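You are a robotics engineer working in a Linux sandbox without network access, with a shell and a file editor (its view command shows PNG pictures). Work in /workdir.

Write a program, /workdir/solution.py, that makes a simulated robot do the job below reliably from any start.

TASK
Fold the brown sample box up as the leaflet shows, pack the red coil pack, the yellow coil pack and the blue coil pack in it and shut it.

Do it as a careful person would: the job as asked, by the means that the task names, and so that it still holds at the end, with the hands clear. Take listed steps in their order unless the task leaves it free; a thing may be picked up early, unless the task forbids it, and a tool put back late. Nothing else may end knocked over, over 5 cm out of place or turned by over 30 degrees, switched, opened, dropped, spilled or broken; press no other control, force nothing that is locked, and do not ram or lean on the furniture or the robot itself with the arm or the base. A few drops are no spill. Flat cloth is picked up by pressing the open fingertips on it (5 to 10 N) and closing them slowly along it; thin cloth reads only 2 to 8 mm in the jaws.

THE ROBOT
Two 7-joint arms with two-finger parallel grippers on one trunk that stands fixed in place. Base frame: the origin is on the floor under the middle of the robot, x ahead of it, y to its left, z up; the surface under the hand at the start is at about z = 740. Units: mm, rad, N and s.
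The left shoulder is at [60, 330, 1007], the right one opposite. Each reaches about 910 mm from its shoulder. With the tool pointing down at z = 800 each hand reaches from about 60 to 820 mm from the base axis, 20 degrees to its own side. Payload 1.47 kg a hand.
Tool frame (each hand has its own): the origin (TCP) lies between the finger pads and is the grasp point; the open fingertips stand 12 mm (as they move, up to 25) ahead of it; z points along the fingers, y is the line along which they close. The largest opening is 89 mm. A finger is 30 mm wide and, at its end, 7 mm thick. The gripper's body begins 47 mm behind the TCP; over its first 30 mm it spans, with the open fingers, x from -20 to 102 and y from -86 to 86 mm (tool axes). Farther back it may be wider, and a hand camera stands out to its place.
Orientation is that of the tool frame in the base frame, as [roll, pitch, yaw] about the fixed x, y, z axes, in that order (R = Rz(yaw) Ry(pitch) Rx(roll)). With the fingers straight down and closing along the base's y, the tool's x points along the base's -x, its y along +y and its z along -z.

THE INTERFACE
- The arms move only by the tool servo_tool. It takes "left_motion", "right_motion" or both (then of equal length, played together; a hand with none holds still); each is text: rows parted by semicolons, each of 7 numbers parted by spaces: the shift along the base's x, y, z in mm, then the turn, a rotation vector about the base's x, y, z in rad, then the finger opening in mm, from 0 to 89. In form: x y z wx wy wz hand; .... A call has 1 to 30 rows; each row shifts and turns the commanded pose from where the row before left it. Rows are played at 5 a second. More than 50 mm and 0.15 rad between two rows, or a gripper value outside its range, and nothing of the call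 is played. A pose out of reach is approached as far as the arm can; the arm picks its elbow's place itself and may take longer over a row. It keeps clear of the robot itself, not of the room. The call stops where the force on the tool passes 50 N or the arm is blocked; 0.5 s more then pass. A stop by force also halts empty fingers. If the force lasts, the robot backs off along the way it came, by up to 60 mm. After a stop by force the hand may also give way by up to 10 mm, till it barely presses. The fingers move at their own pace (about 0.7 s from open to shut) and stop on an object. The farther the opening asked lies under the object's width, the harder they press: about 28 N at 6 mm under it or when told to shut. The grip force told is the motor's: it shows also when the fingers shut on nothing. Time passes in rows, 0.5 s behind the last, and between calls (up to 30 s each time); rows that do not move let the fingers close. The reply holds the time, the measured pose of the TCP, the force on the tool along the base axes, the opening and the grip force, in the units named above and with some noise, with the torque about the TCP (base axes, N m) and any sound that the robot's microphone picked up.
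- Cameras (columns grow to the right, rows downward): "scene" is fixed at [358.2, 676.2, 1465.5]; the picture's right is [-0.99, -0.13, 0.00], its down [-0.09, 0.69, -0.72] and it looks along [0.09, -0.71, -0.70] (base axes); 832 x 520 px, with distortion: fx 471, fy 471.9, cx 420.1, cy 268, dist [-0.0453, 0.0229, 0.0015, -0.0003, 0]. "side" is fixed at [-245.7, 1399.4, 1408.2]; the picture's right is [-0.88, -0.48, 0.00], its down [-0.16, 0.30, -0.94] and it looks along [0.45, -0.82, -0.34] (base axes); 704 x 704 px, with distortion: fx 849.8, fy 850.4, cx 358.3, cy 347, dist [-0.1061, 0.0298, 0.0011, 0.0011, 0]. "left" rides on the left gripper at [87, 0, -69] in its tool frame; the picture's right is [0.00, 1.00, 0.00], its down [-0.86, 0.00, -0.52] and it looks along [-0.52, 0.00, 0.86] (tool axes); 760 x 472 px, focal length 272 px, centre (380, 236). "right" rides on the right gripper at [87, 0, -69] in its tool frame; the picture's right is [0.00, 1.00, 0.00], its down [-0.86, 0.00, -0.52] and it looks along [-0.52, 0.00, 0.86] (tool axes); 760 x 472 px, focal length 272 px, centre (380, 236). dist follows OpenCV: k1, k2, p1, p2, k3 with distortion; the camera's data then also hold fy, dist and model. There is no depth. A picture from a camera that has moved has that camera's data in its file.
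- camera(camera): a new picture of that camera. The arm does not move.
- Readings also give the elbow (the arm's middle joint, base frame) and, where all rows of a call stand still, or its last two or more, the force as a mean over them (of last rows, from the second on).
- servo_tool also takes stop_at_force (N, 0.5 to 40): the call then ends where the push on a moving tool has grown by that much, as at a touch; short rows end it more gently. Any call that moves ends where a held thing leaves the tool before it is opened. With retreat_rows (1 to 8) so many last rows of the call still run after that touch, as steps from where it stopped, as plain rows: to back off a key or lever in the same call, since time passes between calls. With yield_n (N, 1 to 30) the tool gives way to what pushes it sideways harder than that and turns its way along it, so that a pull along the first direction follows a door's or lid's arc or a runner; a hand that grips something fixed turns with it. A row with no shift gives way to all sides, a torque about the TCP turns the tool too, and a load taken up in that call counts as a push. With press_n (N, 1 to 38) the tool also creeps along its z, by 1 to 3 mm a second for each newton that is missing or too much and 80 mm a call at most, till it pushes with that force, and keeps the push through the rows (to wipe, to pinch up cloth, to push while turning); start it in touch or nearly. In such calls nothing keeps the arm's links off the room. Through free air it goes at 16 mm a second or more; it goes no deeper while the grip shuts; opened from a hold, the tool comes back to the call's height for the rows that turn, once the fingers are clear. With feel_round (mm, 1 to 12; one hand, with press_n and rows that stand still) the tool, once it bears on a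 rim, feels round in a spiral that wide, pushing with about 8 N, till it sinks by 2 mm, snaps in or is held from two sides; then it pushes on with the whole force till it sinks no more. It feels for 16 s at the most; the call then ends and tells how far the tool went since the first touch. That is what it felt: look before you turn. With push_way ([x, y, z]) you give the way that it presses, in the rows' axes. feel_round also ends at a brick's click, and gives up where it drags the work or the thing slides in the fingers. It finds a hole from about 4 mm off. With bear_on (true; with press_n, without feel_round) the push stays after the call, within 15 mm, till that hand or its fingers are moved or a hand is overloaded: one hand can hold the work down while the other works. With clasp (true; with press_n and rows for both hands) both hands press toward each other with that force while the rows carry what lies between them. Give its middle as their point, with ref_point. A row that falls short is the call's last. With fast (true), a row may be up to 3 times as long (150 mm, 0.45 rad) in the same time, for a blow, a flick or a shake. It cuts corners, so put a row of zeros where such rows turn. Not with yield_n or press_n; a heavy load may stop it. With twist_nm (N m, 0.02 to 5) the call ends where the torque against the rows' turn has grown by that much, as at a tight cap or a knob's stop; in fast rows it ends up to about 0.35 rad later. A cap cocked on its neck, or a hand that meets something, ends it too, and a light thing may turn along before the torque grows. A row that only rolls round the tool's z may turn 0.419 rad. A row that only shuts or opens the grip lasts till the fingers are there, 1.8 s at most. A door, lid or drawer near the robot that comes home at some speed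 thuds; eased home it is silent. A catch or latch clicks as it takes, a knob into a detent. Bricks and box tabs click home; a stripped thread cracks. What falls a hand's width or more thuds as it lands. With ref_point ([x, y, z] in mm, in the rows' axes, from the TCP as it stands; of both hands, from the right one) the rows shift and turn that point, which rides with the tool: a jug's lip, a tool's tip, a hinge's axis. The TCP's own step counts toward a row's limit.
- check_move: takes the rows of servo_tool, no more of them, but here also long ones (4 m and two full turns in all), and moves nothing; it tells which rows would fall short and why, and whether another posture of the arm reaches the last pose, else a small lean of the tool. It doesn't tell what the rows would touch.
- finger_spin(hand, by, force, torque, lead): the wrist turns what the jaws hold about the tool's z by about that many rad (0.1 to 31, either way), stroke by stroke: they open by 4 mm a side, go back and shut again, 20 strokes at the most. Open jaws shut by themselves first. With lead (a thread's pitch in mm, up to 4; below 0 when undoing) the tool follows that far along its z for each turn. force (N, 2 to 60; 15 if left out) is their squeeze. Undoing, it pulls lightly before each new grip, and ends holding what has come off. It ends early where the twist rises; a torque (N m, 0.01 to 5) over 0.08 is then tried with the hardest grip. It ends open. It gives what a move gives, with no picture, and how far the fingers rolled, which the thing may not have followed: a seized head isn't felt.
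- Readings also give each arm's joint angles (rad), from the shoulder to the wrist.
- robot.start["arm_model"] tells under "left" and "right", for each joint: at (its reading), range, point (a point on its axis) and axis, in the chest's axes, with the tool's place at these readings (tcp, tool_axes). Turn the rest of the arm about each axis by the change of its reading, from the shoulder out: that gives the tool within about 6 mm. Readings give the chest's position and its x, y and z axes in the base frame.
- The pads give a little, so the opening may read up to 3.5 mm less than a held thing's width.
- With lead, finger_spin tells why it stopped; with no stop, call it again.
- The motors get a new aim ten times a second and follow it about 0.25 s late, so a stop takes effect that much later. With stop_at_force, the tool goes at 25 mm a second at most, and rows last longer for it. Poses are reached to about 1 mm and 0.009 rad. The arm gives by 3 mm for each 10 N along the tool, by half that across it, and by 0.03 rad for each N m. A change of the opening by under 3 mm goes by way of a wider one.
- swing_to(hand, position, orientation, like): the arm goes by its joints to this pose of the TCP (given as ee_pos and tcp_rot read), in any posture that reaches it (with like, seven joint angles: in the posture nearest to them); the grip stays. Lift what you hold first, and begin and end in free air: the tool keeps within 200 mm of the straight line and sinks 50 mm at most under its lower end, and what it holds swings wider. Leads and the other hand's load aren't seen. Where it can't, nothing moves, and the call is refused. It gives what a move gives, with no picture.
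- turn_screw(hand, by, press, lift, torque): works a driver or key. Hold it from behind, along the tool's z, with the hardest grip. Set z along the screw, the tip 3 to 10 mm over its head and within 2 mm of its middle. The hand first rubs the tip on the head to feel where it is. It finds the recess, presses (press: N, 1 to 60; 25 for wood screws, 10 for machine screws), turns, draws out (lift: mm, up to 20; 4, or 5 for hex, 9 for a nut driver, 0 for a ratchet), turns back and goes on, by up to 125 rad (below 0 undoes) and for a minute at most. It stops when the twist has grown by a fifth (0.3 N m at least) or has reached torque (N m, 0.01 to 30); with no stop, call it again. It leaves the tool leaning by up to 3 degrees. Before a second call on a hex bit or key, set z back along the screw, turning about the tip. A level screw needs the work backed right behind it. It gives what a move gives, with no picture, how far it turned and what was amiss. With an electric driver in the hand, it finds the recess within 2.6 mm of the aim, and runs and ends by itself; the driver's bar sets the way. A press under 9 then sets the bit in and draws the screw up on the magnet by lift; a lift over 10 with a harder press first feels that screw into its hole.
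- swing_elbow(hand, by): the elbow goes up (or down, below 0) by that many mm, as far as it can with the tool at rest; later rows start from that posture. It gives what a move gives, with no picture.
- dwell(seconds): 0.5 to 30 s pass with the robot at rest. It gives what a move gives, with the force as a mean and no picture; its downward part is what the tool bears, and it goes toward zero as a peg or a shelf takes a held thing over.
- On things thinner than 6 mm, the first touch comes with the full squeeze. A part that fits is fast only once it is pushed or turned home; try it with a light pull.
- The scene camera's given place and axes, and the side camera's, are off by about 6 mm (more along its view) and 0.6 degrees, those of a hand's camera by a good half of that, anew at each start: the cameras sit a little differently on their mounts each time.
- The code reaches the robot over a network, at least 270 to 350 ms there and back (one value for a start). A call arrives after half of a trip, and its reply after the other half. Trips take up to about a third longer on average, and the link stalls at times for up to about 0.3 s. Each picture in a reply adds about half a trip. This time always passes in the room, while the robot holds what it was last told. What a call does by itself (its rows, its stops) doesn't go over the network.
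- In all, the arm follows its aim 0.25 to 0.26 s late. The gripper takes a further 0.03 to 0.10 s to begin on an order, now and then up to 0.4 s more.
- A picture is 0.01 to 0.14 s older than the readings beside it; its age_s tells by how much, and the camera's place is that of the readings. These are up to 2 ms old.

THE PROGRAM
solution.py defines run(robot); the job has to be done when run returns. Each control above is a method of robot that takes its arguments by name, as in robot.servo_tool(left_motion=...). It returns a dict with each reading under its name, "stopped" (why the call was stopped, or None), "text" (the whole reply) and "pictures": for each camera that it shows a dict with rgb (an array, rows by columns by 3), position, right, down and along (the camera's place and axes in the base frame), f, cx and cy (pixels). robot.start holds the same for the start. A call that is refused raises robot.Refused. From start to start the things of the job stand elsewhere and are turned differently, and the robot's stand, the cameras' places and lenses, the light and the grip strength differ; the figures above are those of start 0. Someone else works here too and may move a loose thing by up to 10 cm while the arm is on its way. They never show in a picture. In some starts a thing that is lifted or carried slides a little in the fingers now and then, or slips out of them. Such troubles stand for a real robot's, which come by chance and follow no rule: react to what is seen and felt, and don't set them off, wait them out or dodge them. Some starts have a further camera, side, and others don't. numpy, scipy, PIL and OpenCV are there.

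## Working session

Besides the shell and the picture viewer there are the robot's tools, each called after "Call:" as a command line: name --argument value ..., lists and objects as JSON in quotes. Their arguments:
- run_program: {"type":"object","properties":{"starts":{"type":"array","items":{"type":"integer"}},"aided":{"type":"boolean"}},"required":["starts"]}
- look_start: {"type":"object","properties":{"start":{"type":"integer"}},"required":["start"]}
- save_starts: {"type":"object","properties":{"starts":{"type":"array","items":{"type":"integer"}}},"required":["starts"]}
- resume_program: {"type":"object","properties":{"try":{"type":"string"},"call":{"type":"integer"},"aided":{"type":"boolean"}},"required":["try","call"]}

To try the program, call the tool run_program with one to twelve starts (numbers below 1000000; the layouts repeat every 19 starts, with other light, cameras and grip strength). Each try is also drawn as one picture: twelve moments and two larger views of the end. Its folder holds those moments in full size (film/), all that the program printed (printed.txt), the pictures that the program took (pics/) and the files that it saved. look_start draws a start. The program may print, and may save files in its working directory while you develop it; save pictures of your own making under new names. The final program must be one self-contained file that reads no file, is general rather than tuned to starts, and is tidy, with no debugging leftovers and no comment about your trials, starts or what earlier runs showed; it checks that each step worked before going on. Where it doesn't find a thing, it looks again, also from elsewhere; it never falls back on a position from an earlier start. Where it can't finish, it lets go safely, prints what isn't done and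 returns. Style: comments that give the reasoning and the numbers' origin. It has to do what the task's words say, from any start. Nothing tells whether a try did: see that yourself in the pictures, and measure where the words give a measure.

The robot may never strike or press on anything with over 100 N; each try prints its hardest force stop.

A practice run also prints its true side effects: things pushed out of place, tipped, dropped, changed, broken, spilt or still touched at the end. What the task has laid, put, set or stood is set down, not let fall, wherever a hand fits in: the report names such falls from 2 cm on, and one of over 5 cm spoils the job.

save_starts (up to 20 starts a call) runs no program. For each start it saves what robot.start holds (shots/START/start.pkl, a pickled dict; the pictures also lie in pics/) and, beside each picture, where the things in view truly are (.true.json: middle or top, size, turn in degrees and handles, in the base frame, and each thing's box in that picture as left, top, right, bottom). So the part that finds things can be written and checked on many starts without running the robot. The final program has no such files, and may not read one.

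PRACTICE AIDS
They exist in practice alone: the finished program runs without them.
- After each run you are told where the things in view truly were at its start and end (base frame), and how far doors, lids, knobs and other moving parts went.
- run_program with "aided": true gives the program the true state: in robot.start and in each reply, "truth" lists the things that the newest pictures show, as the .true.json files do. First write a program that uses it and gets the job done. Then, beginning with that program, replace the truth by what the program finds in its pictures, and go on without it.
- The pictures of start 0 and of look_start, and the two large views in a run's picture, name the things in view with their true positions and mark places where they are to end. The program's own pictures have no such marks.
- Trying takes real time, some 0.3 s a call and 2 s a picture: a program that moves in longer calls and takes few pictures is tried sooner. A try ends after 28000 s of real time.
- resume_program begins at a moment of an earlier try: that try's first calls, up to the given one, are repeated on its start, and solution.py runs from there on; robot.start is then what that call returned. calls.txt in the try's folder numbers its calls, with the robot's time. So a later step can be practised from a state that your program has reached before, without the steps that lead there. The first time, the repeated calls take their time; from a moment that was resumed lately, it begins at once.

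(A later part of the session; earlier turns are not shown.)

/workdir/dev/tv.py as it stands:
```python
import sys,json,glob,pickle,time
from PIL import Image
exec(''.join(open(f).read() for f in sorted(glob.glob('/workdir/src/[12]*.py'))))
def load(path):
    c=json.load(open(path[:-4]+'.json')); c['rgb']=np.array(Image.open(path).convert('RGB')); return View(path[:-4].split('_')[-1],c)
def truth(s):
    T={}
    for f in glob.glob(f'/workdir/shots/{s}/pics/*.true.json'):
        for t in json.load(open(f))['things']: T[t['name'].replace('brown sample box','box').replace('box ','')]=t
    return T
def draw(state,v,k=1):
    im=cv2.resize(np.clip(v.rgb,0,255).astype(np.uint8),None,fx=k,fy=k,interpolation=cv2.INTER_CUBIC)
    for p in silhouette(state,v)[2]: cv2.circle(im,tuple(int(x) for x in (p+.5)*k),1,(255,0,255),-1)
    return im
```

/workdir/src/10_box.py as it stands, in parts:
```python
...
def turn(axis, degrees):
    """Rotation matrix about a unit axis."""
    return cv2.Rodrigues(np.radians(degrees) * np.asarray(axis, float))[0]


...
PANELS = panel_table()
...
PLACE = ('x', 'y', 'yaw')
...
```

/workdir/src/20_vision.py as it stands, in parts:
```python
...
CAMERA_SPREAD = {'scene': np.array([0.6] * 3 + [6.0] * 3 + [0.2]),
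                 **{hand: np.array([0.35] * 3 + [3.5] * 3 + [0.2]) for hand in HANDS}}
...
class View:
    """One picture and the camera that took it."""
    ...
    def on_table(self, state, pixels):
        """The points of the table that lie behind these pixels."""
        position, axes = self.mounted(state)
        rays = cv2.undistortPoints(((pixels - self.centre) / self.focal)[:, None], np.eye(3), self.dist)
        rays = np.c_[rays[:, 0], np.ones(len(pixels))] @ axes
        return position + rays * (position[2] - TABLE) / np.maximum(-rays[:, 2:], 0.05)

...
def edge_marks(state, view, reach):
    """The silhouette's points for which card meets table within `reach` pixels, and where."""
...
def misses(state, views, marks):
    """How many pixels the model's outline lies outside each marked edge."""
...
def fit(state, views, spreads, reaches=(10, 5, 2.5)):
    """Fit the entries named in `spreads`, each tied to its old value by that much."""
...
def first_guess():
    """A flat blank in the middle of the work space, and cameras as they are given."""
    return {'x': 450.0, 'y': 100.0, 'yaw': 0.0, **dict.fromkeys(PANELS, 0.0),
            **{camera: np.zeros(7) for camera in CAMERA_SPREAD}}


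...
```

Call:
run_program --starts '[0,1,2,3,6,8,10,13]' --aided true

```text
start 0: the program ran to its end; ended at 33 s after 19 calls; force stops 0; side effects: none; picture: runs/026_start0/film.png
truly, at the start (base frame, mm): brown sample box middle [401.0, 12.0, 741.0], turned -7.0 degrees; red coil pack middle [563.0, -335.0, 757.0], turned 69.0 degrees; brown sample box inside top [401.0, 13.0, 743.0], turned -7.0 degrees; yellow coil pack middle [503.0, -308.0, 757.0], turned 64.0 degrees; blue coil pack middle [442.0, -282.0, 757.0], turned 68.0 degrees; sample board middle [503.0, -308.0, 743.0], turned 67.0 degrees; brown sample box back wall middle [415.0, 126.0, 741.0], turned to -0.0 degrees (shut 90.0, open 0.0); brown sample box left side middle [291.0, 25.0, 741.0], turned to 0.0 degrees (shut 90.0, open 0.0); brown sample box right side middle [511.0, -2.0, 741.0], turned to 0.0 degrees (shut 90.0, open 0.0); brown sample box left back ear middle [305.0, 140.0, 741.0], turned to 0.0 degrees (shut 90.0, open 0.0); brown sample box front wall middle [386.0, -103.0, 741.0], turned to -0.0 degrees (shut 90.0, open 0.0); brown sample box right back ear middle [525.0, 112.0, 741.0], turned to 0.0 degrees (shut 90.0, open 0.0); brown sample box wall top middle [383.0, -131.0, 741.0], turned to -0.0 degrees (shut 90.0, open 0.0); brown sample box left front ear middle [277.0, -91.0, 741.0], turned to -0.0 degrees (shut 90.0, open 0.0); brown sample box right front ear middle [496.0, -119.0, 741.0], turned to -0.0 degrees (shut 90.0, open 0.0); brown sample box inner wall middle [380.0, -157.0, 741.0], turned to 0.0 degrees (shut 90.0, open 0.0)
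truly, at the end (base frame, mm): brown sample box middle [401.0, 12.0, 741.0], turned -7.0 degrees; red coil pack middle [563.0, -335.0, 757.0], turned 69.0 degrees; brown sample box inside top [401.0, 13.0, 743.0], turned -7.0 degrees; yellow coil pack middle [503.0, -308.0, 757.0], turned 64.0 degrees; blue coil pack middle [442.0, -282.0, 757.0], turned 68.0 degrees; brown sample box front wall middle [386.0, -103.0, 741.0], turned to -0.0 degrees (shut 90.0, open 0.0); brown sample box lid middle [429.0, 236.0, 741.0], turned to 0.0 degrees (shut 90.0, open 0.0); brown sample box wall top middle [383.0, -131.0, 741.0], turned to -0.0 degrees (shut 90.0, open 0.0); brown sample box inner wall middle [380.0, -157.0, 741.0], turned to 0.0 degrees (shut 90.0, open 0.0); brown sample box left lid wing middle [329.0, 252.0, 741.0], turned to 0.0 degrees (shut 90.0, open 0.0); brown sample box back wall middle [415.0, 126.0, 741.0], turned to -0.0 degrees (shut 90.0, open 0.0); brown sample box right front ear middle [496.0, -119.0, 741.0], turned to -0.0 degrees (shut 90.0, open 0.0); brown sample box left back ear middle [305.0, 140.0, 741.0], turned to 0.0 degrees (shut 90.0, open 0.0); brown sample box left front ear middle [277.0, -91.0, 741.0], turned to -0.0 degrees (shut 90.0, open 0.0); brown sample box right lid wing middle [529.0, 227.0, 741.0], turned to 0.0 degrees (shut 90.0, open 0.0); brown sample box lid flap middle [442.0, 341.0, 741.0], turned to 0.0 degrees (shut 90.0, open 0.0)
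truly, parts that move: brown sample box back wall turns from 90 (shut) to 0 (open) degrees: -0 at the start, -0 to -0 on the way, -0 at the end; brown sample box left side turns from 90 (shut) to 0 (open) degrees: 0 at the start, 0 to 0 on the way, 0 at the end; brown sample box right side turns from 90 (shut) to 0 (open) degrees: 0 at the start, 0 to 0 on the way, 0 at the end; brown sample box left back ear turns from 90 (shut) to 0 (open) degrees: 0 at the start, 0 to 0 on the way, 0 at the end; brown sample box front wall turns from 90 (shut) to 0 (open) degrees: -0 at the start, -0 to -0 on the way, -0 at the end; brown sample box right back ear turns from 90 (shut) to 0 (open) degrees: 0 at the start, 0 to 0 on the way, 0 at the end; brown sample box wall top turns from 90 (shut) to 0 (open) degrees: -0 at the start, -0 to -0 on the way, -0 at the end; brown sample box left front ear turns from 90 (shut) to 0 (open) degrees: -0 at the start, -0 to -0 on the way, -0 at the end

start 1: the program ran to its end; ended at 37 s after 20 calls; force stops 0; side effects: none; picture: runs/026_start1/film.png
truly, at the start (base frame, mm): brown sample box middle [414.0, 152.0, 741.0], turned -31.0 degrees; red coil pack middle [448.0, -169.0, 757.0], turned -85.0 degrees; brown sample box inside top [415.0, 154.0, 743.0], turned -31.0 degrees; yellow coil pack middle [514.0, -166.0, 757.0], turned -90.0 degrees; blue coil pack middle [580.0, -162.0, 757.0], turned -86.0 degrees; sample board middle [514.0, -166.0, 743.0], turned -87.0 degrees; brown sample box right front ear middle [449.0, -6.0, 741.0], turned to -0.0 degrees (shut 90.0, open 0.0); brown sample box right side middle [509.0, 95.0, 741.0], turned to 0.0 degrees (shut 90.0, open 0.0); brown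 sample box back wall middle [474.0, 251.0, 741.0], turned to -0.0 degrees (shut 90.0, open 0.0); brown sample box left side middle [320.0, 209.0, 741.0], turned to 0.0 degrees (shut 90.0, open 0.0); brown sample box front wall middle [355.0, 53.0, 741.0], turned to -0.0 degrees (shut 90.0, open 0.0); brown sample box right back ear middle [569.0, 194.0, 741.0], turned to 0.0 degrees (shut 90.0, open 0.0); brown sample box inner wall middle [327.0, 6.0, 741.0], turned to 0.0 degrees (shut 90.0, open 0.0); brown sample box wall top middle [341.0, 29.0, 741.0], turned to -0.0 degrees (shut 90.0, open 0.0); brown sample box left back ear middle [379.0, 308.0, 741.0], turned to 0.0 degrees (shut 90.0, open 0.0); brown sample box left front ear middle [259.0, 108.0, 741.0], turned to -0.0 degrees (shut 90.0, open 0.0)
truly, at the end (base frame, mm): brown sample box middle [414.0, 152.0, 741.0], turned -31.0 degrees; red coil pack middle [448.0, -169.0, 757.0], turned -85.0 degrees; brown sample box inside top [415.0, 154.0, 743.0], turned -31.0 degrees; yellow coil pack middle [514.0, -166.0, 757.0], turned -90.0 degrees; blue coil pack middle [580.0, -162.0, 757.0], turned -86.0 degrees; brown sample box front wall middle [355.0, 53.0, 741.0], turned to -0.0 degrees (shut 90.0, open 0.0); brown sample box left back ear middle [379.0, 308.0, 741.0], turned to 0.0 degrees (shut 90.0, open 0.0); brown sample box wall top middle [341.0, 29.0, 741.0], turned to -0.0 degrees (shut 90.0, open 0.0); brown sample box left lid wing middle [447.0, 401.0, 741.0], turned to 0.0 degrees (shut 90.0, open 0.0); brown sample box right front ear middle [449.0, -6.0, 741.0], turned to -0.0 degrees (shut 90.0, open 0.0); brown sample box inner wall middle [327.0, 6.0, 741.0], turned to 0.0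 degrees (shut 90.0, open 0.0); brown sample box right side middle [509.0, 95.0, 741.0], turned to 0.0 degrees (shut 90.0, open 0.0); brown sample box back wall middle [474.0, 251.0, 741.0], turned to -0.0 degrees (shut 90.0, open 0.0); brown sample box lid middle [531.0, 346.0, 741.0], turned to 0.0 degrees (shut 90.0, open 0.0); brown sample box left front ear middle [259.0, 108.0, 741.0], turned to -0.0 degrees (shut 90.0, open 0.0); brown sample box left side middle [320.0, 209.0, 741.0], turned to 0.0 degrees (shut 90.0, open 0.0)
truly, parts that move: brown sample box right front ear turns from 90 (shut) to 0 (open) degrees: -0 at the start, -0 to -0 on the way, -0 at the end; brown sample box right side turns from 90 (shut) to 0 (open) degrees: 0 at the start, 0 to 0 on the way, 0 at the end; brown sample box back wall turns from 90 (shut) to 0 (open) degrees: -0 at the start, -0 to -0 on the way, -0 at the end; brown sample box left side turns from 90 (shut) to 0 (open) degrees: 0 at the start, 0 to 0 on the way, 0 at the end; brown sample box front wall turns from 90 (shut) to 0 (open) degrees: -0 at the start, -0 to -0 on the way, -0 at the end; brown sample box right back ear turns from 90 (shut) to 0 (open) degrees: 0 at the start, 0 to 0 on the way, 0 at the end; brown sample box inner wall turns from 90 (shut) to 0 (open) degrees: 0 at the start, 0 to 0 on the way, 0 at the end; brown sample box wall top turns from 90 (shut) to 0 (open) degrees: -0 at the start, -0 to -0 on the way, -0 at the end

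start 2: the program ran to its end; ended at 38 s after 20 calls; force stops 0; side effects: none; picture: runs/026_start2/film.png
truly, at the start (base frame, mm): brown sample box middle [420.0, 192.0, 741.0], turned 15.0 degrees; red coil pack middle [555.0, -222.0, 757.0], turned 71.0 degrees; brown sample box inside top [419.0, 194.0, 743.0], turned 15.0 degrees; yellow coil pack middle [493.0, -198.0, 757.0], turned 66.0 degrees; blue coil pack middle [431.0, -175.0, 757.0], turned 70.0 degrees; sample board middle [493.0, -198.0, 743.0], turned 69.0 degrees; brown sample box front wall middle [449.0, 80.0, 741.0], turned to -0.0 degrees (shut 90.0, open 0.0); brown sample box wall top middle [456.0, 54.0, 741.0], turned to -0.0 degrees (shut 90.0, open 0.0); brown sample box right side middle [527.0, 221.0, 741.0], turned to 0.0 degrees (shut 90.0, open 0.0); brown sample box inner wall middle [463.0, 28.0, 741.0], turned to 0.0 degrees (shut 90.0, open 0.0); brown sample box right front ear middle [556.0, 107.0, 741.0], turned to -0.0 degrees (shut 90.0, open 0.0); brown sample box left side middle [313.0, 164.0, 741.0], turned to 0.0 degrees (shut 90.0, open 0.0); brown sample box left front ear middle [343.0, 51.0, 741.0], turned to -0.0 degrees (shut 90.0, open 0.0); brown sample box back wall middle [390.0, 304.0, 741.0], turned to -0.0 degrees (shut 90.0, open 0.0); box leaflet middle [718.0, 156.0, 873.0], turned -84.0 degrees; brown sample box right back ear middle [497.0, 332.0, 741.0], turned to 0.0 degrees (shut 90.0, open 0.0)
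truly, at the end (base frame, mm): brown sample box middle [420.0, 192.0, 741.0], turned 15.0 degrees; red coil pack middle [555.0, -222.0, 757.0], turned 71.0 degrees; brown sample box inside top [419.0, 194.0, 743.0], turned 15.0 degrees; yellow coil pack middle [493.0, -198.0, 757.0], turned 66.0 degrees; blue coil pack middle [431.0, -175.0, 757.0], turned 70.0 degrees; brown sample box lid middle [362.0, 411.0, 741.0], turned to 0.0 degrees (shut 90.0, open 0.0); brown sample box front wall middle [449.0, 80.0, 741.0], turned to -0.0 degrees (shut 90.0, open 0.0); brown sample box wall top middle [456.0, 54.0, 741.0], turned to -0.0 degrees (shut 90.0, open 0.0); brown sample box right lid wing middle [459.0, 440.0, 741.0], turned to 0.0 degrees (shut 90.0, open 0.0); brown sample box left front ear middle [343.0, 51.0, 741.0], turned to -0.0 degrees (shut 90.0, open 0.0); brown sample box back wall middle [390.0, 304.0, 741.0], turned to -0.0 degrees (shut 90.0, open 0.0); brown sample box inner wall middle [463.0, 28.0, 741.0], turned to 0.0 degrees (shut 90.0, open 0.0); brown sample box left side middle [313.0, 164.0, 741.0], turned to 0.0 degrees (shut 90.0, open 0.0); brown sample box right back ear middle [497.0, 332.0, 741.0], turned to 0.0 degrees (shut 90.0, open 0.0); brown sample box lid flap middle [335.0, 514.0, 741.0], turned to 0.0 degrees (shut 90.0, open 0.0); brown sample box left lid wing middle [264.0, 389.0, 741.0], turned to 0.0 degrees (shut 90.0, open 0.0)
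truly, parts that move: brown sample box front wall turns from 90 (shut) to 0 (open) degrees: -0 at the start, -0 to -0 on the way, -0 at the end; brown sample box wall top turns from 90 (shut) to 0 (open) degrees: -0 at the start, -0 to -0 on the way, -0 at the end; brown sample box right side turns from 90 (shut) to 0 (open) degrees: 0 at the start, 0 to 0 on the way, 0 at the end; brown sample box inner wall turns from 90 (shut) to 0 (open) degrees: 0 at the start, 0 to 0 on the way, 0 at the end; brown sample box right front ear turns from 90 (shut) to 0 (open) degrees: -0 at the start, -0 to -0 on the way, -0 at the end; brown sample box left side turns from 90 (shut) to 0 (open) degrees: 0 at the start, 0 to 0 on the way, 0 at the end; brown sample box left front ear turns from 90 (shut) to 0 (open) degrees: -0 at the start, -0 to -0 on the way, -0 at the end; brown sample box back wall turns from 90 (shut) to 0 (open) degrees: -0 at the start, -0 to -0 on the way, -0 at the end

start 3: the program ran to its end; ended at 37 s after 20 calls; force stops 0; side effects: none; picture: runs/026_start3/film.png
truly, at the start (base frame, mm): brown sample box middle [472.0, 227.0, 741.0], turned 31.0 degrees; red coil pack middle [620.0, -195.0, 757.0], turned 61.0 degrees; brown sample box inside top [471.0, 228.0, 743.0], turned 31.0 degrees; yellow coil pack middle [563.0, -160.0, 757.0], turned 56.0 degrees; blue coil pack middle [507.0, -126.0, 757.0], turned 60.0 degrees; brown sample box left side middle [377.0, 171.0, 741.0], turned to 0.0 degrees (shut 90.0, open 0.0); brown sample box left front ear middle [437.0, 70.0, 741.0], turned to -0.0 degrees (shut 90.0, open 0.0); sample board middle [563.0, -160.0, 743.0], turned 59.0 degrees; brown sample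 box left back ear middle [318.0, 270.0, 741.0], turned to 0.0 degrees (shut 90.0, open 0.0); brown sample box front wall middle [531.0, 127.0, 741.0], turned to -0.0 degrees (shut 90.0, open 0.0); brown sample box wall top middle [545.0, 104.0, 741.0], turned to -0.0 degrees (shut 90.0, open 0.0); brown sample box inner wall middle [559.0, 81.0, 741.0], turned to 0.0 degrees (shut 90.0, open 0.0); brown sample box back wall middle [413.0, 327.0, 741.0], turned to -0.0 degrees (shut 90.0, open 0.0); brown sample box right side middle [567.0, 283.0, 741.0], turned to 0.0 degrees (shut 90.0, open 0.0); brown sample box right front ear middle [627.0, 182.0, 741.0], turned to -0.0 degrees (shut 90.0, open 0.0); brown sample box left lid wing middle [268.0, 373.0, 741.0], turned to 0.0 degrees (shut 90.0, open 0.0)
truly, at the end (base frame, mm): brown sample box middle [472.0, 227.0, 741.0], turned 31.0 degrees; red coil pack middle [620.0, -195.0, 757.0], turned 61.0 degrees; brown sample box inside top [471.0, 228.0, 743.0], turned 31.0 degrees; yellow coil pack middle [563.0, -160.0, 757.0], turned 56.0 degrees; blue coil pack middle [507.0, -126.0, 757.0], turned 60.0 degrees; brown sample box left side middle [377.0, 171.0, 741.0], turned to 0.0 degrees (shut 90.0, open 0.0); brown sample box lid middle [357.0, 422.0, 741.0], turned to -0.0 degrees (shut 90.0, open 0.0); brown sample box right lid wing middle [442.0, 476.0, 741.0], turned to 0.0 degrees (shut 90.0, open 0.0); brown sample box left front ear middle [437.0, 70.0, 741.0], turned to -0.0 degrees (shut 90.0, open 0.0); brown sample box back wall middle [413.0, 327.0, 741.0], turned to -0.0 degrees (shut 90.0, open 0.0); brown sample box right back ear middle [508.0, 382.0, 741.0], turned to 0.0 degrees (shut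 90.0, open 0.0); brown sample box front wall middle [531.0, 127.0, 741.0], turned to -0.0 degrees (shut 90.0, open 0.0); brown sample box lid flap middle [302.0, 513.0, 741.0], turned to 0.0 degrees (shut 90.0, open 0.0); brown sample box left lid wing middle [268.0, 373.0, 741.0], turned to 0.0 degrees (shut 90.0, open 0.0); brown sample box wall top middle [545.0, 104.0, 741.0], turned to -0.0 degrees (shut 90.0, open 0.0); brown sample box left back ear middle [318.0, 270.0, 741.0], turned to 0.0 degrees (shut 90.0, open 0.0)
truly, parts that move: brown sample box left side turns from 90 (shut) to 0 (open) degrees: 0 at the start, 0 to 0 on the way, 0 at the end; brown sample box left front ear turns from 90 (shut) to 0 (open) degrees: -0 at the start, -0 to -0 on the way, -0 at the end; brown sample box left back ear turns from 90 (shut) to 0 (open) degrees: 0 at the start, 0 to 0 on the way, 0 at the end; brown sample box front wall turns from 90 (shut) to 0 (open) degrees: -0 at the start, -0 to -0 on the way, -0 at the end; brown sample box wall top turns from 90 (shut) to 0 (open) degrees: -0 at the start, -0 to -0 on the way, -0 at the end; brown sample box inner wall turns from 90 (shut) to 0 (open) degrees: 0 at the start, 0 to 0 on the way, 0 at the end; brown sample box back wall turns from 90 (shut) to 0 (open) degrees: -0 at the start, -0 to -0 on the way, -0 at the end; brown sample box right side turns from 90 (shut) to 0 (open) degrees: 0 at the start, 0 to 0 on the way, 0 at the end

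start 6: the program ran to its end; ended at 37 s after 20 calls; force stops 0; side effects: none; picture: runs/026_start6/film.png
truly, at the start (base frame, mm): brown sample box middle [419.0, 110.0, 741.0], turned -14.0 degrees; red coil pack middle [522.0, -280.0, 757.0], turned 45.0 degrees; brown sample box inside top [419.0, 111.0, 743.0], turned -14.0 degrees; yellow coil pack middle [477.0, -232.0, 757.0], turned 40.0 degrees; blue coil pack middle [432.0, -184.0, 757.0], turned 44.0 degrees; sample board middle [477.0, -232.0, 743.0], turned 43.0 degrees; brown sample box inner wall middle [377.0, -55.0, 741.0], turned to 0.0 degrees (shut 90.0, open 0.0); brown sample box right front ear middle [497.0, -31.0, 741.0], turned to -0.0 degrees (shut 90.0, open 0.0); brown sample box left side middle [311.0, 137.0, 741.0], turned to 0.0 degrees (shut 90.0, open 0.0); brown sample box wall top middle [384.0, -29.0, 741.0], turned to -0.0 degrees (shut 90.0, open 0.0); brown sample box front wall middle [391.0, -3.0, 741.0], turned to -0.0 degrees (shut 90.0, open 0.0); brown sample box left front ear middle [283.0, 23.0, 741.0], turned to -0.0 degrees (shut 90.0, open 0.0); brown sample box back wall middle [447.0, 222.0, 741.0], turned to -0.0 degrees (shut 90.0, open 0.0); brown sample box right side middle [526.0, 83.0, 741.0], turned to 0.0 degrees (shut 90.0, open 0.0); brown sample box left back ear middle [340.0, 248.0, 741.0], turned to 0.0 degrees (shut 90.0, open 0.0); brown sample box right back ear middle [554.0, 195.0, 741.0], turned to 0.0 degrees (shut 90.0, open 0.0)
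truly, at the end (base frame, mm): brown sample box middle [419.0, 110.0, 741.0], turned -14.0 degrees; red coil pack middle [522.0, -280.0, 757.0], turned 45.0 degrees; brown sample box inside top [419.0, 111.0, 743.0], turned -14.0 degrees; yellow coil pack middle [477.0, -232.0, 757.0], turned 40.0 degrees; blue coil pack middle [432.0, -184.0, 757.0], turned 44.0 degrees; brown sample box front wall middle [391.0, -3.0, 741.0], turned to -0.0 degrees (shut 90.0, open 0.0); brown sample box wall top middle [384.0, -29.0, 741.0], turned to -0.0 degrees (shut 90.0, open 0.0); brown sample box left lid wing middle [377.0, 357.0, 741.0], turned to 0.0 degrees (shut 90.0, open 0.0); brown sample box inner wall middle [377.0, -55.0, 741.0], turned to 0.0 degrees (shut 90.0, open 0.0); brown sample box lid middle [474.0, 329.0, 741.0], turned to 0.0 degrees (shut 90.0, open 0.0); brown sample box left back ear middle [340.0, 248.0, 741.0], turned to 0.0 degrees (shut 90.0, open 0.0); brown sample box back wall middle [447.0, 222.0, 741.0], turned to -0.0 degrees (shut 90.0, open 0.0); brown sample box right front ear middle [497.0, -31.0, 741.0], turned to -0.0 degrees (shut 90.0, open 0.0); brown sample box left front ear middle [283.0, 23.0, 741.0], turned to -0.0 degrees (shut 90.0, open 0.0); brown sample box right side middle [526.0, 83.0, 741.0], turned to 0.0 degrees (shut 90.0, open 0.0); brown sample box left side middle [311.0, 137.0, 741.0], turned to 0.0 degrees (shut 90.0, open 0.0)
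truly, parts that move: brown sample box inner wall turns from 90 (shut) to 0 (open) degrees: 0 at the start, 0 to 0 on the way, 0 at the end; brown sample box right front ear turns from 90 (shut) to 0 (open) degrees: -0 at the start, -0 to -0 on the way, -0 at the end; brown sample box left side turns from 90 (shut) to 0 (open) degrees: 0 at the start, 0 to 0 on the way, 0 at the end; brown sample box wall top turns from 90 (shut) to 0 (open) degrees: -0 at the start, -0 to -0 on the way, -0 at the end; brown sample box front wall turns from 90 (shut) to 0 (open) degrees: -0 at the start, -0 to -0 on the way, -0 at the end; brown sample box left front ear turns from 90 (shut) to 0 (open) degrees: -0 at the start, -0 to -0 on the way, -0 at the end; brown sample box back wall turns from 90 (shut) to 0 (open) degrees: -0 at the start, -0 to -0 on the way, -0 at the end; brown sample box right side turns from 90 (shut) to 0 (open) degrees: 0 at the start, 0 to 0 on the way, 0 at the end

start 8: the program ran to its end; ended at 36 s after 20 calls; force stops 0; side effects: none; picture: runs/026_start8/film.png
truly, at the start (base frame, mm): brown sample box middle [465.0, 137.0, 741.0], turned -14.0 degrees; red coil pack middle [527.0, -228.0, 757.0], turned -111.0 degrees; brown sample box inside top [465.0, 138.0, 743.0], turned -14.0 degrees; yellow coil pack middle [588.0, -254.0, 757.0], turned -116.0 degrees; blue coil pack middle [649.0, -279.0, 757.0], turned -112.0 degrees; brown sample box left side middle [357.0, 163.0, 741.0], turned to 0.0 degrees (shut 90.0, open 0.0); brown sample box front wall middle [438.0, 24.0, 741.0], turned to -0.0 degrees (shut 90.0, open 0.0); brown sample box wall top middle [431.0, -3.0, 741.0], turned to -0.0 degrees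 (shut 90.0, open 0.0); brown sample box right side middle [573.0, 111.0, 741.0], turned to 0.0 degrees (shut 90.0, open 0.0); brown sample box back wall middle [492.0, 249.0, 741.0], turned to -0.0 degrees (shut 90.0, open 0.0); brown sample box left front ear middle [330.0, 48.0, 741.0], turned to -0.0 degrees (shut 90.0, open 0.0); brown sample box inner wall middle [425.0, -29.0, 741.0], turned to 0.0 degrees (shut 90.0, open 0.0); brown sample box right front ear middle [545.0, -4.0, 741.0], turned to -0.0 degrees (shut 90.0, open 0.0); brown sample box left back ear middle [385.0, 275.0, 741.0], turned to 0.0 degrees (shut 90.0, open 0.0); brown sample box right back ear middle [599.0, 223.0, 741.0], turned to 0.0 degrees (shut 90.0, open 0.0); box leaflet middle [730.0, 96.0, 873.0], turned -95.0 degrees
truly, at the end (base frame, mm): brown sample box middle [465.0, 137.0, 741.0], turned -14.0 degrees; red coil pack middle [527.0, -228.0, 757.0], turned -111.0 degrees; brown sample box inside top [465.0, 138.0, 743.0], turned -14.0 degrees; yellow coil pack middle [588.0, -254.0, 757.0], turned -116.0 degrees; blue coil pack middle [649.0, -279.0, 757.0], turned -112.0 degrees; brown sample box front wall middle [438.0, 24.0, 741.0], turned to -0.0 degrees (shut 90.0, open 0.0); brown sample box wall top middle [431.0, -3.0, 741.0], turned to -0.0 degrees (shut 90.0, open 0.0); brown sample box left lid wing middle [421.0, 383.0, 741.0], turned to 0.0 degrees (shut 90.0, open 0.0); brown sample box left back ear middle [385.0, 275.0, 741.0], turned to 0.0 degrees (shut 90.0, open 0.0); brown sample box left front ear middle [330.0, 48.0, 741.0], turned to -0.0 degrees (shut 90.0, open 0.0); brown sample box inner wall middle [425.0, -29.0, 741.0], turned to 0.0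 degrees (shut 90.0, open 0.0); brown sample box lid middle [518.0, 357.0, 741.0], turned to 0.0 degrees (shut 90.0, open 0.0); brown sample box back wall middle [492.0, 249.0, 741.0], turned to -0.0 degrees (shut 90.0, open 0.0); brown sample box left side middle [357.0, 163.0, 741.0], turned to 0.0 degrees (shut 90.0, open 0.0); brown sample box right front ear middle [545.0, -4.0, 741.0], turned to -0.0 degrees (shut 90.0, open 0.0); brown sample box right side middle [573.0, 111.0, 741.0], turned to 0.0 degrees (shut 90.0, open 0.0)
truly, parts that move: brown sample box left side turns from 90 (shut) to 0 (open) degrees: 0 at the start, 0 to 0 on the way, 0 at the end; brown sample box front wall turns from 90 (shut) to 0 (open) degrees: -0 at the start, -0 to -0 on the way, -0 at the end; brown sample box wall top turns from 90 (shut) to 0 (open) degrees: -0 at the start, -0 to -0 on the way, -0 at the end; brown sample box right side turns from 90 (shut) to 0 (open) degrees: 0 at the start, 0 to 0 on the way, 0 at the end; brown sample box back wall turns from 90 (shut) to 0 (open) degrees: -0 at the start, -0 to -0 on the way, -0 at the end; brown sample box left front ear turns from 90 (shut) to 0 (open) degrees: -0 at the start, -0 to -0 on the way, -0 at the end; brown sample box inner wall turns from 90 (shut) to 0 (open) degrees: 0 at the start, 0 to 0 on the way, 0 at the end; brown sample box right front ear turns from 90 (shut) to 0 (open) degrees: -0 at the start, -0 to -0 on the way, -0 at the end

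start 10: the program ran to its end; ended at 38 s after 20 calls; force stops 0; side effects: none; picture: runs/026_start10/film.png
truly, at the start (base frame, mm): brown sample box middle [550.0, 43.0, 741.0], turned 29.0 degrees; red coil pack middle [444.0, -302.0, 757.0], turned -13.0 degrees; brown sample box inside top [549.0, 44.0, 743.0], turned 29.0 degrees; yellow coil pack middle [461.0, -238.0, 757.0], turned -18.0 degrees; blue coil pack middle [478.0, -175.0, 757.0], turned -14.0 degrees; brown sample box back wall middle [493.0, 144.0, 741.0], turned to -0.0 degrees (shut 90.0, open 0.0); brown sample box left back ear middle [397.0, 89.0, 741.0], turned to 0.0 degrees (shut 90.0, open 0.0); brown sample box lid middle [439.0, 240.0, 741.0], turned to 0.0 degrees (shut 90.0, open 0.0); brown sample box left lid wing middle [350.0, 193.0, 741.0], turned to 0.0 degrees (shut 90.0, open 0.0); brown sample box left side middle [454.0, -11.0, 741.0], turned to 0.0 degrees (shut 90.0, open 0.0); brown sample box right back ear middle [590.0, 197.0, 741.0], turned to 0.0 degrees (shut 90.0, open 0.0); brown sample box right lid wing middle [526.0, 292.0, 741.0], turned to 0.0 degrees (shut 90.0, open 0.0); brown sample box lid flap middle [387.0, 332.0, 741.0], turned to 0.0 degrees (shut 90.0, open 0.0); brown sample box right side middle [647.0, 97.0, 741.0], turned to 0.0 degrees (shut 90.0, open 0.0); sample board middle [461.0, -238.0, 743.0], turned -15.0 degrees; brown sample box front wall middle [607.0, -58.0, 741.0], turned to -0.0 degrees (shut 90.0, open 0.0)
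truly, at the end (base frame, mm): brown sample box middle [550.0, 43.0, 741.0], turned 29.0 degrees; red coil pack middle [444.0, -302.0, 757.0], turned -13.0 degrees; brown sample box inside top [549.0, 44.0, 743.0], turned 29.0 degrees; yellow coil pack middle [461.0, -238.0, 757.0], turned -18.0 degrees; blue coil pack middle [478.0, -175.0, 757.0], turned -14.0 degrees; brown sample box lid middle [439.0, 240.0, 741.0], turned to 0.0 degrees (shut 90.0, open 0.0); brown sample box left side middle [454.0, -11.0, 741.0], turned to 0.0 degrees (shut 90.0, open 0.0); brown sample box left lid wing middle [350.0, 193.0, 741.0], turned to 0.0 degrees (shut 90.0, open 0.0); brown sample box lid flap middle [387.0, 332.0, 741.0], turned to 0.0 degrees (shut 90.0, open 0.0); brown sample box left front ear middle [511.0, -114.0, 741.0], turned to -0.0 degrees (shut 90.0, open 0.0); brown sample box back wall middle [493.0, 144.0, 741.0], turned to -0.0 degrees (shut 90.0, open 0.0); brown sample box right lid wing middle [526.0, 292.0, 741.0], turned to 0.0 degrees (shut 90.0, open 0.0); brown sample box left back ear middle [397.0, 89.0, 741.0], turned to 0.0 degrees (shut 90.0, open 0.0); sample board middle [461.0, -238.0, 743.0], turned -15.0 degrees; brown sample box right back ear middle [590.0, 197.0, 741.0], turned to 0.0 degrees (shut 90.0, open 0.0); brown sample box front wall middle [607.0, -58.0, 741.0], turned to -0.0 degrees (shut 90.0, open 0.0)
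truly, parts that move: brown sample box back wall turns from 90 (shut) to 0 (open) degrees: -0 at the start, -0 to -0 on the way, -0 at the end; brown sample box left back ear turns from 90 (shut) to 0 (open) degrees: 0 at the start, 0 to 0 on the way, 0 at the end; brown sample box lid turns from 90 (shut) to 0 (open) degrees: 0 at the start, 0 to 0 on the way, 0 at the end; brown sample box left lid wing turns from 90 (shut) to 0 (open) degrees: 0 at the start, 0 to 0 on the way, 0 at the end; brown sample box left side turns from 90 (shut) to 0 (open) degrees: 0 at the start, 0 to 0 on the way, 0 at the end; brown sample box right back ear turns from 90 (shut) to 0 (open) degrees: 0 at the start, 0 to 0 on the way, 0 at the end; brown sample box right lid wing turns from 90 (shut) to 0 (open) degrees: 0 at the start, 0 to 0 on the way, 0 at the end; brown sample box lid flap turns from 90 (shut) to 0 (open) degrees: 0 at the start, 0 to 0 on the way, 0 at the end

start 13: the program ran to its end; ended at 38 s after 20 calls; force stops 0; side effects: none; picture: runs/026_start13/film.png
truly, at the start (base frame, mm): brown sample box middle [438.0, 199.0, 741.0], turned -13.0 degrees; red coil pack middle [455.0, -180.0, 757.0], turned -65.0 degrees; brown sample box inside top [438.0, 200.0, 743.0], turned -13.0 degrees; yellow coil pack middle [516.0, -154.0, 757.0], turned -70.0 degrees; blue coil pack middle [577.0, -128.0, 757.0], turned -66.0 degrees; brown sample box right side middle [546.0, 174.0, 741.0], turned to 0.0 degrees (shut 90.0, open 0.0); brown sample box back wall middle [464.0, 312.0, 741.0], turned to -0.0 degrees (shut 90.0, open 0.0); box leaflet middle [708.0, 184.0, 873.0], turned -89.0 degrees; brown sample box right back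 ear middle [571.0, 286.0, 741.0], turned to 0.0 degrees (shut 90.0, open 0.0); brown sample box front wall middle [412.0, 86.0, 741.0], turned to -0.0 degrees (shut 90.0, open 0.0); brown sample box right front ear middle [519.0, 59.0, 741.0], turned to -0.0 degrees (shut 90.0, open 0.0); brown sample box left side middle [330.0, 224.0, 741.0], turned to 0.0 degrees (shut 90.0, open 0.0); brown sample box wall top middle [405.0, 59.0, 741.0], turned to -0.0 degrees (shut 90.0, open 0.0); brown sample box left back ear middle [356.0, 336.0, 741.0], turned to 0.0 degrees (shut 90.0, open 0.0); sample board middle [516.0, -154.0, 743.0], turned -67.0 degrees; brown sample box inner wall middle [399.0, 33.0, 741.0], turned to 0.0 degrees (shut 90.0, open 0.0)
truly, at the end (base frame, mm): brown sample box middle [438.0, 199.0, 741.0], turned -13.0 degrees; red coil pack middle [455.0, -180.0, 757.0], turned -65.0 degrees; brown sample box inside top [438.0, 200.0, 743.0], turned -13.0 degrees; yellow coil pack middle [516.0, -154.0, 757.0], turned -70.0 degrees; blue coil pack middle [577.0, -128.0, 757.0], turned -66.0 degrees; brown sample box front wall middle [412.0, 86.0, 741.0], turned to -0.0 degrees (shut 90.0, open 0.0); brown sample box left lid wing middle [391.0, 445.0, 741.0], turned to 0.0 degrees (shut 90.0, open 0.0); brown sample box wall top middle [405.0, 59.0, 741.0], turned to -0.0 degrees (shut 90.0, open 0.0); brown sample box inner wall middle [399.0, 33.0, 741.0], turned to 0.0 degrees (shut 90.0, open 0.0); brown sample box left back ear middle [356.0, 336.0, 741.0], turned to 0.0 degrees (shut 90.0, open 0.0); brown sample box lid middle [489.0, 419.0, 741.0], turned to 0.0 degrees (shut 90.0, open 0.0); brown sample box left front ear middle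 [304.0, 109.0, 741.0], turned to -0.0 degrees (shut 90.0, open 0.0); brown sample box back wall middle [464.0, 312.0, 741.0], turned to -0.0 degrees (shut 90.0, open 0.0); brown sample box right front ear middle [519.0, 59.0, 741.0], turned to -0.0 degrees (shut 90.0, open 0.0); brown sample box left side middle [330.0, 224.0, 741.0], turned to 0.0 degrees (shut 90.0, open 0.0); brown sample box right side middle [546.0, 174.0, 741.0], turned to 0.0 degrees (shut 90.0, open 0.0)
truly, parts that move: brown sample box right side turns from 90 (shut) to 0 (open) degrees: 0 at the start, 0 to 0 on the way, 0 at the end; brown sample box back wall turns from 90 (shut) to 0 (open) degrees: -0 at the start, -0 to -0 on the way, -0 at the end; brown sample box right back ear turns from 90 (shut) to 0 (open) degrees: 0 at the start, 0 to 0 on the way, 0 at the end; brown sample box front wall turns from 90 (shut) to 0 (open) degrees: -0 at the start, -0 to -0 on the way, -0 at the end; brown sample box right front ear turns from 90 (shut) to 0 (open) degrees: -0 at the start, -0 to -0 on the way, -0 at the end; brown sample box left side turns from 90 (shut) to 0 (open) degrees: 0 at the start, 0 to 0 on the way, 0 at the end; brown sample box wall top turns from 90 (shut) to 0 (open) degrees: -0 at the start, -0 to -0 on the way, -0 at the end; brown sample box left back ear turns from 90 (shut) to 0 (open) degrees: 0 at the start, 0 to 0 on the way, 0 at the end
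```

```bash
cd /workdir; ls runs/026_start0
cat > dev/cal.py <<'E'
exec(open('/workdir/dev/tv.py').read())
M = {'back wall': (0, 91.7), 'front wall': (0, -91.6), 'left side': (-86.5, 0), 'right side': (86.5, 0), 'lid': (0, 139.1), 'lid flap': (0, 312.1), 'wall top':(0,-139.6),'inner wall':(0,-146.5),
     'left back ear':(-110.3,88.1),'right back ear':(110.3,88.1),'left front ear':(-110.3,-88.1),'right front ear':(110.3,-88.1)}
def true_place(T):
    ks=[k for k in M if k in T]
    def res(p): return np.concatenate([(turn(Z,p[2])[:2,:2]@M[k]+p[:2])-np.array(T[k]['pivot'][:2]) for k in ks])
    r=least_squares(res,[*T['box']['centre'][:2],T['box']['yaw']]); return r.x
D={}
for s in (0,1,2,3,6,8,10,13):
    out,T=pickle.load(open(f'/workdir/runs/026_start{s}/views.pkl','rb'))
    D[s]=([View(c,p) for c,p in out],true_place(T),T)
def err(b,tp):
    return np.r_[turn(Z,-tp[2])[:2,:2]@(np.array([b['x'],b['y']])-tp[:2]),b['yaw']-tp[2]]
E
cat > /tmp/a.py <<'E'
exec(open('/workdir/dev/cal.py').read())
np.set_printoptions(precision=2,suppress=True,linewidth=200)
import collections
acc=collections.defaultdict(list)
for s,(views,tp,T) in D.items():
    b={**first_guess(),**dict(zip(PLACE,tp))}
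    for name,vs in (('7',views[:6]+views[-1:]),('13',views)):
        f=fit(b,vs,{'x':20,'y':20,'yaw':5,**CAMERA_SPREAD},(16,8,4,2.5,2.5))
        print(s,name,err(f,tp),f['left'],f['right'])
    g=fit(b,views,dict(CAMERA_SPREAD),(16,8,4,2.5,2.5))
    print('   fixed',g['left'],g['right'])
    for v in views[:-1]:
        mk=edge_marks(g,v,2.5)
        if not len(mk[0]): continue
        panel,local,pixel,normal=mk
        m=misses(g,[v],[mk])-g[v.camera][6]
        a=v.on_table(g,pixel); bb=v.on_table(g,pixel+normal); 
        for k,l,mm,x,y in zip(panel,local,m,a,bb):
            nm=list(PANELS)[k]; ol=np.array(PANELS[nm][3],float); best=None
            for i in range(len(ol)):
                p,q=ol[i],ol[(i+1)%len(ol)]; t=np.clip((l[:2]-p)@(q-p)/((q-p)@(q-p)),0,1); d=np.linalg.norm(p+t*(q-p)-l[:2])
                if best is None or d<best[0]: best=(d,i)
            acc[(nm,best[1],int(l[2]>1.5))].append(mm)
for k in sorted(acc):
    if len(acc[k])>40: ol=PANELS[k[0]][3]; print(k,ol[k[1]],ol[(k[1]+1)%len(ol)],len(acc[k]),'%.2f %.2f'%(-np.median(acc[k]),np.std(acc[k])))
E
python3 /tmp/a.py
```

```text
calls.txt
film
film.png
pics
printed.txt
solution.py
views.pkl
0 7 [-0.    1.51  0.16] [-0.05 -0.06  0.24  2.16 -0.16  0.02  0.29] [ 0.21 -0.64 -0.2  -3.53  4.16  5.28  0.9 ]
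0 13 [0.3  1.33 0.19] [ 0.01 -0.03  0.24  2.38 -0.18 -0.86  0.64] [ 0.18 -0.38 -0.11 -1.58  4.1   5.62  0.85]
   fixed [ 0.15 -0.06  0.09  2.18 -1.46 -1.79  0.89] [ 0.09 -0.44 -0.15 -2.14  4.18  5.27  0.69]
1 7 [-0.63  0.83  0.09] [-0.08  0.03 -0.01  2.81  3.23  6.61  0.52] [-0.06 -0.3  -0.13  1.28  0.58 -1.53  0.68]
1 13 [-0.58  0.69  0.06] [-0.03  0.06 -0.06  2.79  3.02  6.04  0.65] [-0.14 -0.19 -0.14  2.05  1.02 -0.75  0.51]
   fixed [-0.01  0.02 -0.1   2.61  2.69  4.62  0.98] [-0.18 -0.19 -0.24  2.14  0.82 -0.93  0.25]
2 7 [1.44 1.45 0.13] [-0.03 -0.5  -0.08  0.    0.25 -3.65  0.61] [ 0.46  0.39  0.14  0.56  1.32 -0.06  0.61]
2 13 [1.51 1.21 0.19] [-0.02 -0.56 -0.01 -0.4   0.64 -4.53  0.97] [0.39 0.42 0.15 0.56 1.92 0.24 0.53]
   fixed [ 0.05 -0.26 -0.24  1.23  0.77 -4.91  1.17] [ 0.12  0.18  0.14 -0.92  3.18  0.49 -0.29]
3 7 [-1.1   1.4  -0.32] [ 0.37  0.21 -0.3  -2.69 -1.04  0.44  0.62] [ 0.23 -0.08 -0.13 -0.74 -1.28  0.33  0.59]
3 13 [-1.02  0.32 -0.26] [ 0.39  0.21 -0.23 -2.7  -1.08 -1.29  1.05] [-0.03 -0.05 -0.26 -0.94  0.83 -1.28  0.82]
   fixed [ 0.38  0.08 -0.02 -3.15 -0.86 -1.28  1.12] [ 0.19  0.03 -0.06 -0.3  -0.67 -3.06  1.4 ]
6 7 [0.8  1.89 0.15] [-0.24 -0.07  0.09 -0.08 -1.24  7.03  0.57] [-0.06 -0.56 -0.09 -3.32 -1.04  1.02  0.84]
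6 13 [1.16 1.27 0.21] [-0.16 -0.    0.11  0.39 -1.32  6.46  0.97] [-0.18 -0.27  0.04 -0.97 -0.97  2.66  0.45]
   fixed [-0.09  0.21 -0.07  1.49 -1.53  7.13  0.77] [-0.35 -0.46  0.04 -2.46 -0.16  2.47 -0.03]
8 7 [-0.24  1.74  0.04] [-0.23  0.26 -0.49  0.77 -1.38  2.72  0.4 ] [ 0.19 -0.34 -0.14 -4.37 -0.19  1.95  0.6 ]
8 13 [0.37 0.67 0.06] [-0.12  0.27 -0.54  0.82 -1.66  1.29  0.95] [ 0.08  0.05 -0.06 -1.36  0.03  0.03  0.99]
   fixed [-0.13  0.3  -0.62  1.02 -1.84  1.13  0.87] [ 0.    0.02 -0.1  -1.61  0.31  0.64  0.58]
10 7 [0.26 2.46 0.15] [ 0.21 -0.41 -0.12  0.29 -0.59  7.88  0.52] [-0.04 -0.2   0.36 -1.79 -4.18 -3.51  0.8 ]
10 13 [0.26 2.1  0.11] [ 0.33 -0.28 -0.11  1.06 -0.89  6.56  0.92] [-0.17 -0.15  0.26 -1.96 -3.26 -3.23  0.68]
   fixed [ 0.42  0.03 -0.09  3.33 -0.95  5.33  1.31] [-0.19 -0.13  0.09 -1.89 -3.03 -2.67  0.57]
13 7 [-1.76  1.01 -0.21] [-0.08 -0.12  0.3  -1.3   0.65  6.86  0.54] [-0.02 -0.71 -0.43 -5.26 -0.83  0.51  0.93]
13 13 [-1.56  0.25 -0.2 ] [ 0.04  0.    0.31 -0.4   0.16  5.87  0.81] [-0.11 -0.35 -0.32 -2.4  -0.76  0.59  0.85]
   fixed [-0.   -0.25  0.49 -1.65  0.09  4.15  1.25] [-0.14 -0.47 -0.39 -3.92 -1.49 -0.32  0.74]
('flap', 0, 0) (76, 312.1) (65, 350.0) 59 1.84 0.36
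('flap', 0, 1) (76, 312.1) (65, 350.0) 325 1.39 0.71
('flap', 1, 0) (65, 350.0) (-65, 350.0) 57 2.45 0.23
('flap', 1, 1) (65, 350.0) (-65, 350.0) 804 1.33 0.94
('flap', 2, 0) (-65, 350.0) (-76, 312.1) 93 1.35 0.78
('flap', 2, 1) (-65, 350.0) (-76, 312.1) 364 1.21 0.66
('inner wall', 0, 0) (83, -146.5) (80.5, -192.1) 45 0.76 0.57
('inner wall', 0, 1) (83, -146.5) (80.5, -192.1) 396 0.70 0.93
('inner wall', 1, 0) (80.5, -192.1) (-80.5, -192.1) 128 0.70 0.76
('inner wall', 1, 1) (80.5, -192.1) (-80.5, -192.1) 898 0.72 0.82
('inner wall', 2, 0) (-80.5, -192.1) (-83, -146.5) 67 0.90 0.41
('inner wall', 2, 1) (-80.5, -192.1) (-83, -146.5) 450 0.67 1.13
('left back ear', 1, 0) (-132, 88.1) (-132, 122) 64 1.08 0.58
('left back ear', 1, 1) (-132, 88.1) (-132, 122) 514 0.84 0.64
('left back ear', 2, 0) (-132, 122) (-122, 142.3) 60 1.27 0.46
('left back ear', 2, 1) (-132, 122) (-122, 142.3) 270 1.10 0.79
('left back ear', 3, 0) (-122, 142.3) (-89, 142.3) 194 0.92 0.53
('left back ear', 3, 1) (-122, 142.3) (-89, 142.3) 253 0.56 0.91
('left front ear', 1, 0) (-132, -88.1) (-132, -127.5) 59 1.21 0.51
('left front ear', 1, 1) (-132, -88.1) (-132, -127.5) 409 0.74 1.05
('left front ear', 2, 1) (-132, -127.5) (-122, -148.0) 216 1.06 1.05
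('left front ear', 3, 0) (-122, -148.0) (-89, -148.0) 96 0.60 0.58
('left front ear', 3, 1) (-122, -148.0) (-89, -148.0) 286 0.80 0.84
('left side', 1, 0) (-134.0, -88.1) (-134.0, 88.1) 352 0.94 0.42
('left side', 1, 1) (-134.0, -88.1) (-134.0, 88.1) 2694 0.75 0.79
('left tab', 2, 0) (-63, -195.1) (-30, -195.1) 48 0.92 0.54
('left tab', 2, 1) (-63, -195.1) (-30, -195.1) 340 0.70 0.84
('left wing', 1, 1) (-90, 146.5) (-100, 153) 58 -0.45 0.68
('left wing', 2, 0) (-100, 153) (-110, 166) 115 -0.31 0.73
('left wing', 2, 1) (-100, 153) (-110, 166) 184 -0.33 0.69
('left wing', 3, 0) (-110, 166) (-121.4, 187) 103 -0.05 0.54
('left wing', 3, 1) (-110, 166) (-121.4, 187) 235 -0.01 0.71
('left wing', 4, 0) (-121.4, 187) (-121.4, 288.5) 174 0.74 0.48
('left wing', 4, 1) (-121.4, 187) (-121.4, 288.5) 1184 0.73 0.53
('left wing', 5, 1) (-121.4, 288.5) (-82.2, 302.8) 270 1.22 0.83
('lid', 0, 1) (82.2, 139.1) (82.2, 312.1) 72 0.76 0.70
('lid', 1, 1) (82.2, 312.1) (-82.2, 312.1) 128 0.90 1.05
('lid', 2, 1) (-82.2, 312.1) (-82.2, 139.1) 89 0.73 0.75
('right back ear', 1, 1) (132, 88.1) (132, 122) 277 0.93 0.82
('right back ear', 2, 0) (132, 122) (122, 142.3) 43 1.59 0.53
('right back ear', 2, 1) (132, 122) (122, 142.3) 160 1.04 0.85
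('right back ear', 3, 0) (122, 142.3) (89, 142.3) 106 1.05 0.70
('right back ear', 3, 1) (122, 142.3) (89, 142.3) 154 1.20 0.76
('right front ear', 1, 1) (132, -88.1) (132, -127.5) 327 0.78 0.82
('right front ear', 2, 1) (132, -127.5) (122, -148.0) 196 1.11 0.72
('right front ear', 3, 0) (122, -148.0) (89, -148.0) 93 0.02 1.21
('right front ear', 3, 1) (122, -148.0) (89, -148.0) 255 0.68 0.83
('right side', 1, 1) (134.0, -88.1) (134.0, 88.1) 1667 0.86 0.76
('right tab', 2, 0) (63, -195.1) (30, -195.1) 46 0.41 0.87
('right tab', 2, 1) (63, -195.1) (30, -195.1) 326 0.57 0.91
('right wing', 1, 1) (90, 146.5) (100, 153) 52 -0.68 0.90
('right wing', 2, 1) (100, 153) (110, 166) 129 -0.39 0.76
('right wing', 3, 1) (110, 166) (121.4, 187) 167 0.07 0.74
('right wing', 4, 0) (121.4, 187) (121.4, 288.5) 125 1.36 0.27
('right wing', 4, 1) (121.4, 187) (121.4, 288.5) 917 0.95 0.68
('right wing', 5, 1) (121.4, 288.5) (82.2, 302.8) 210 1.30 0.83
```

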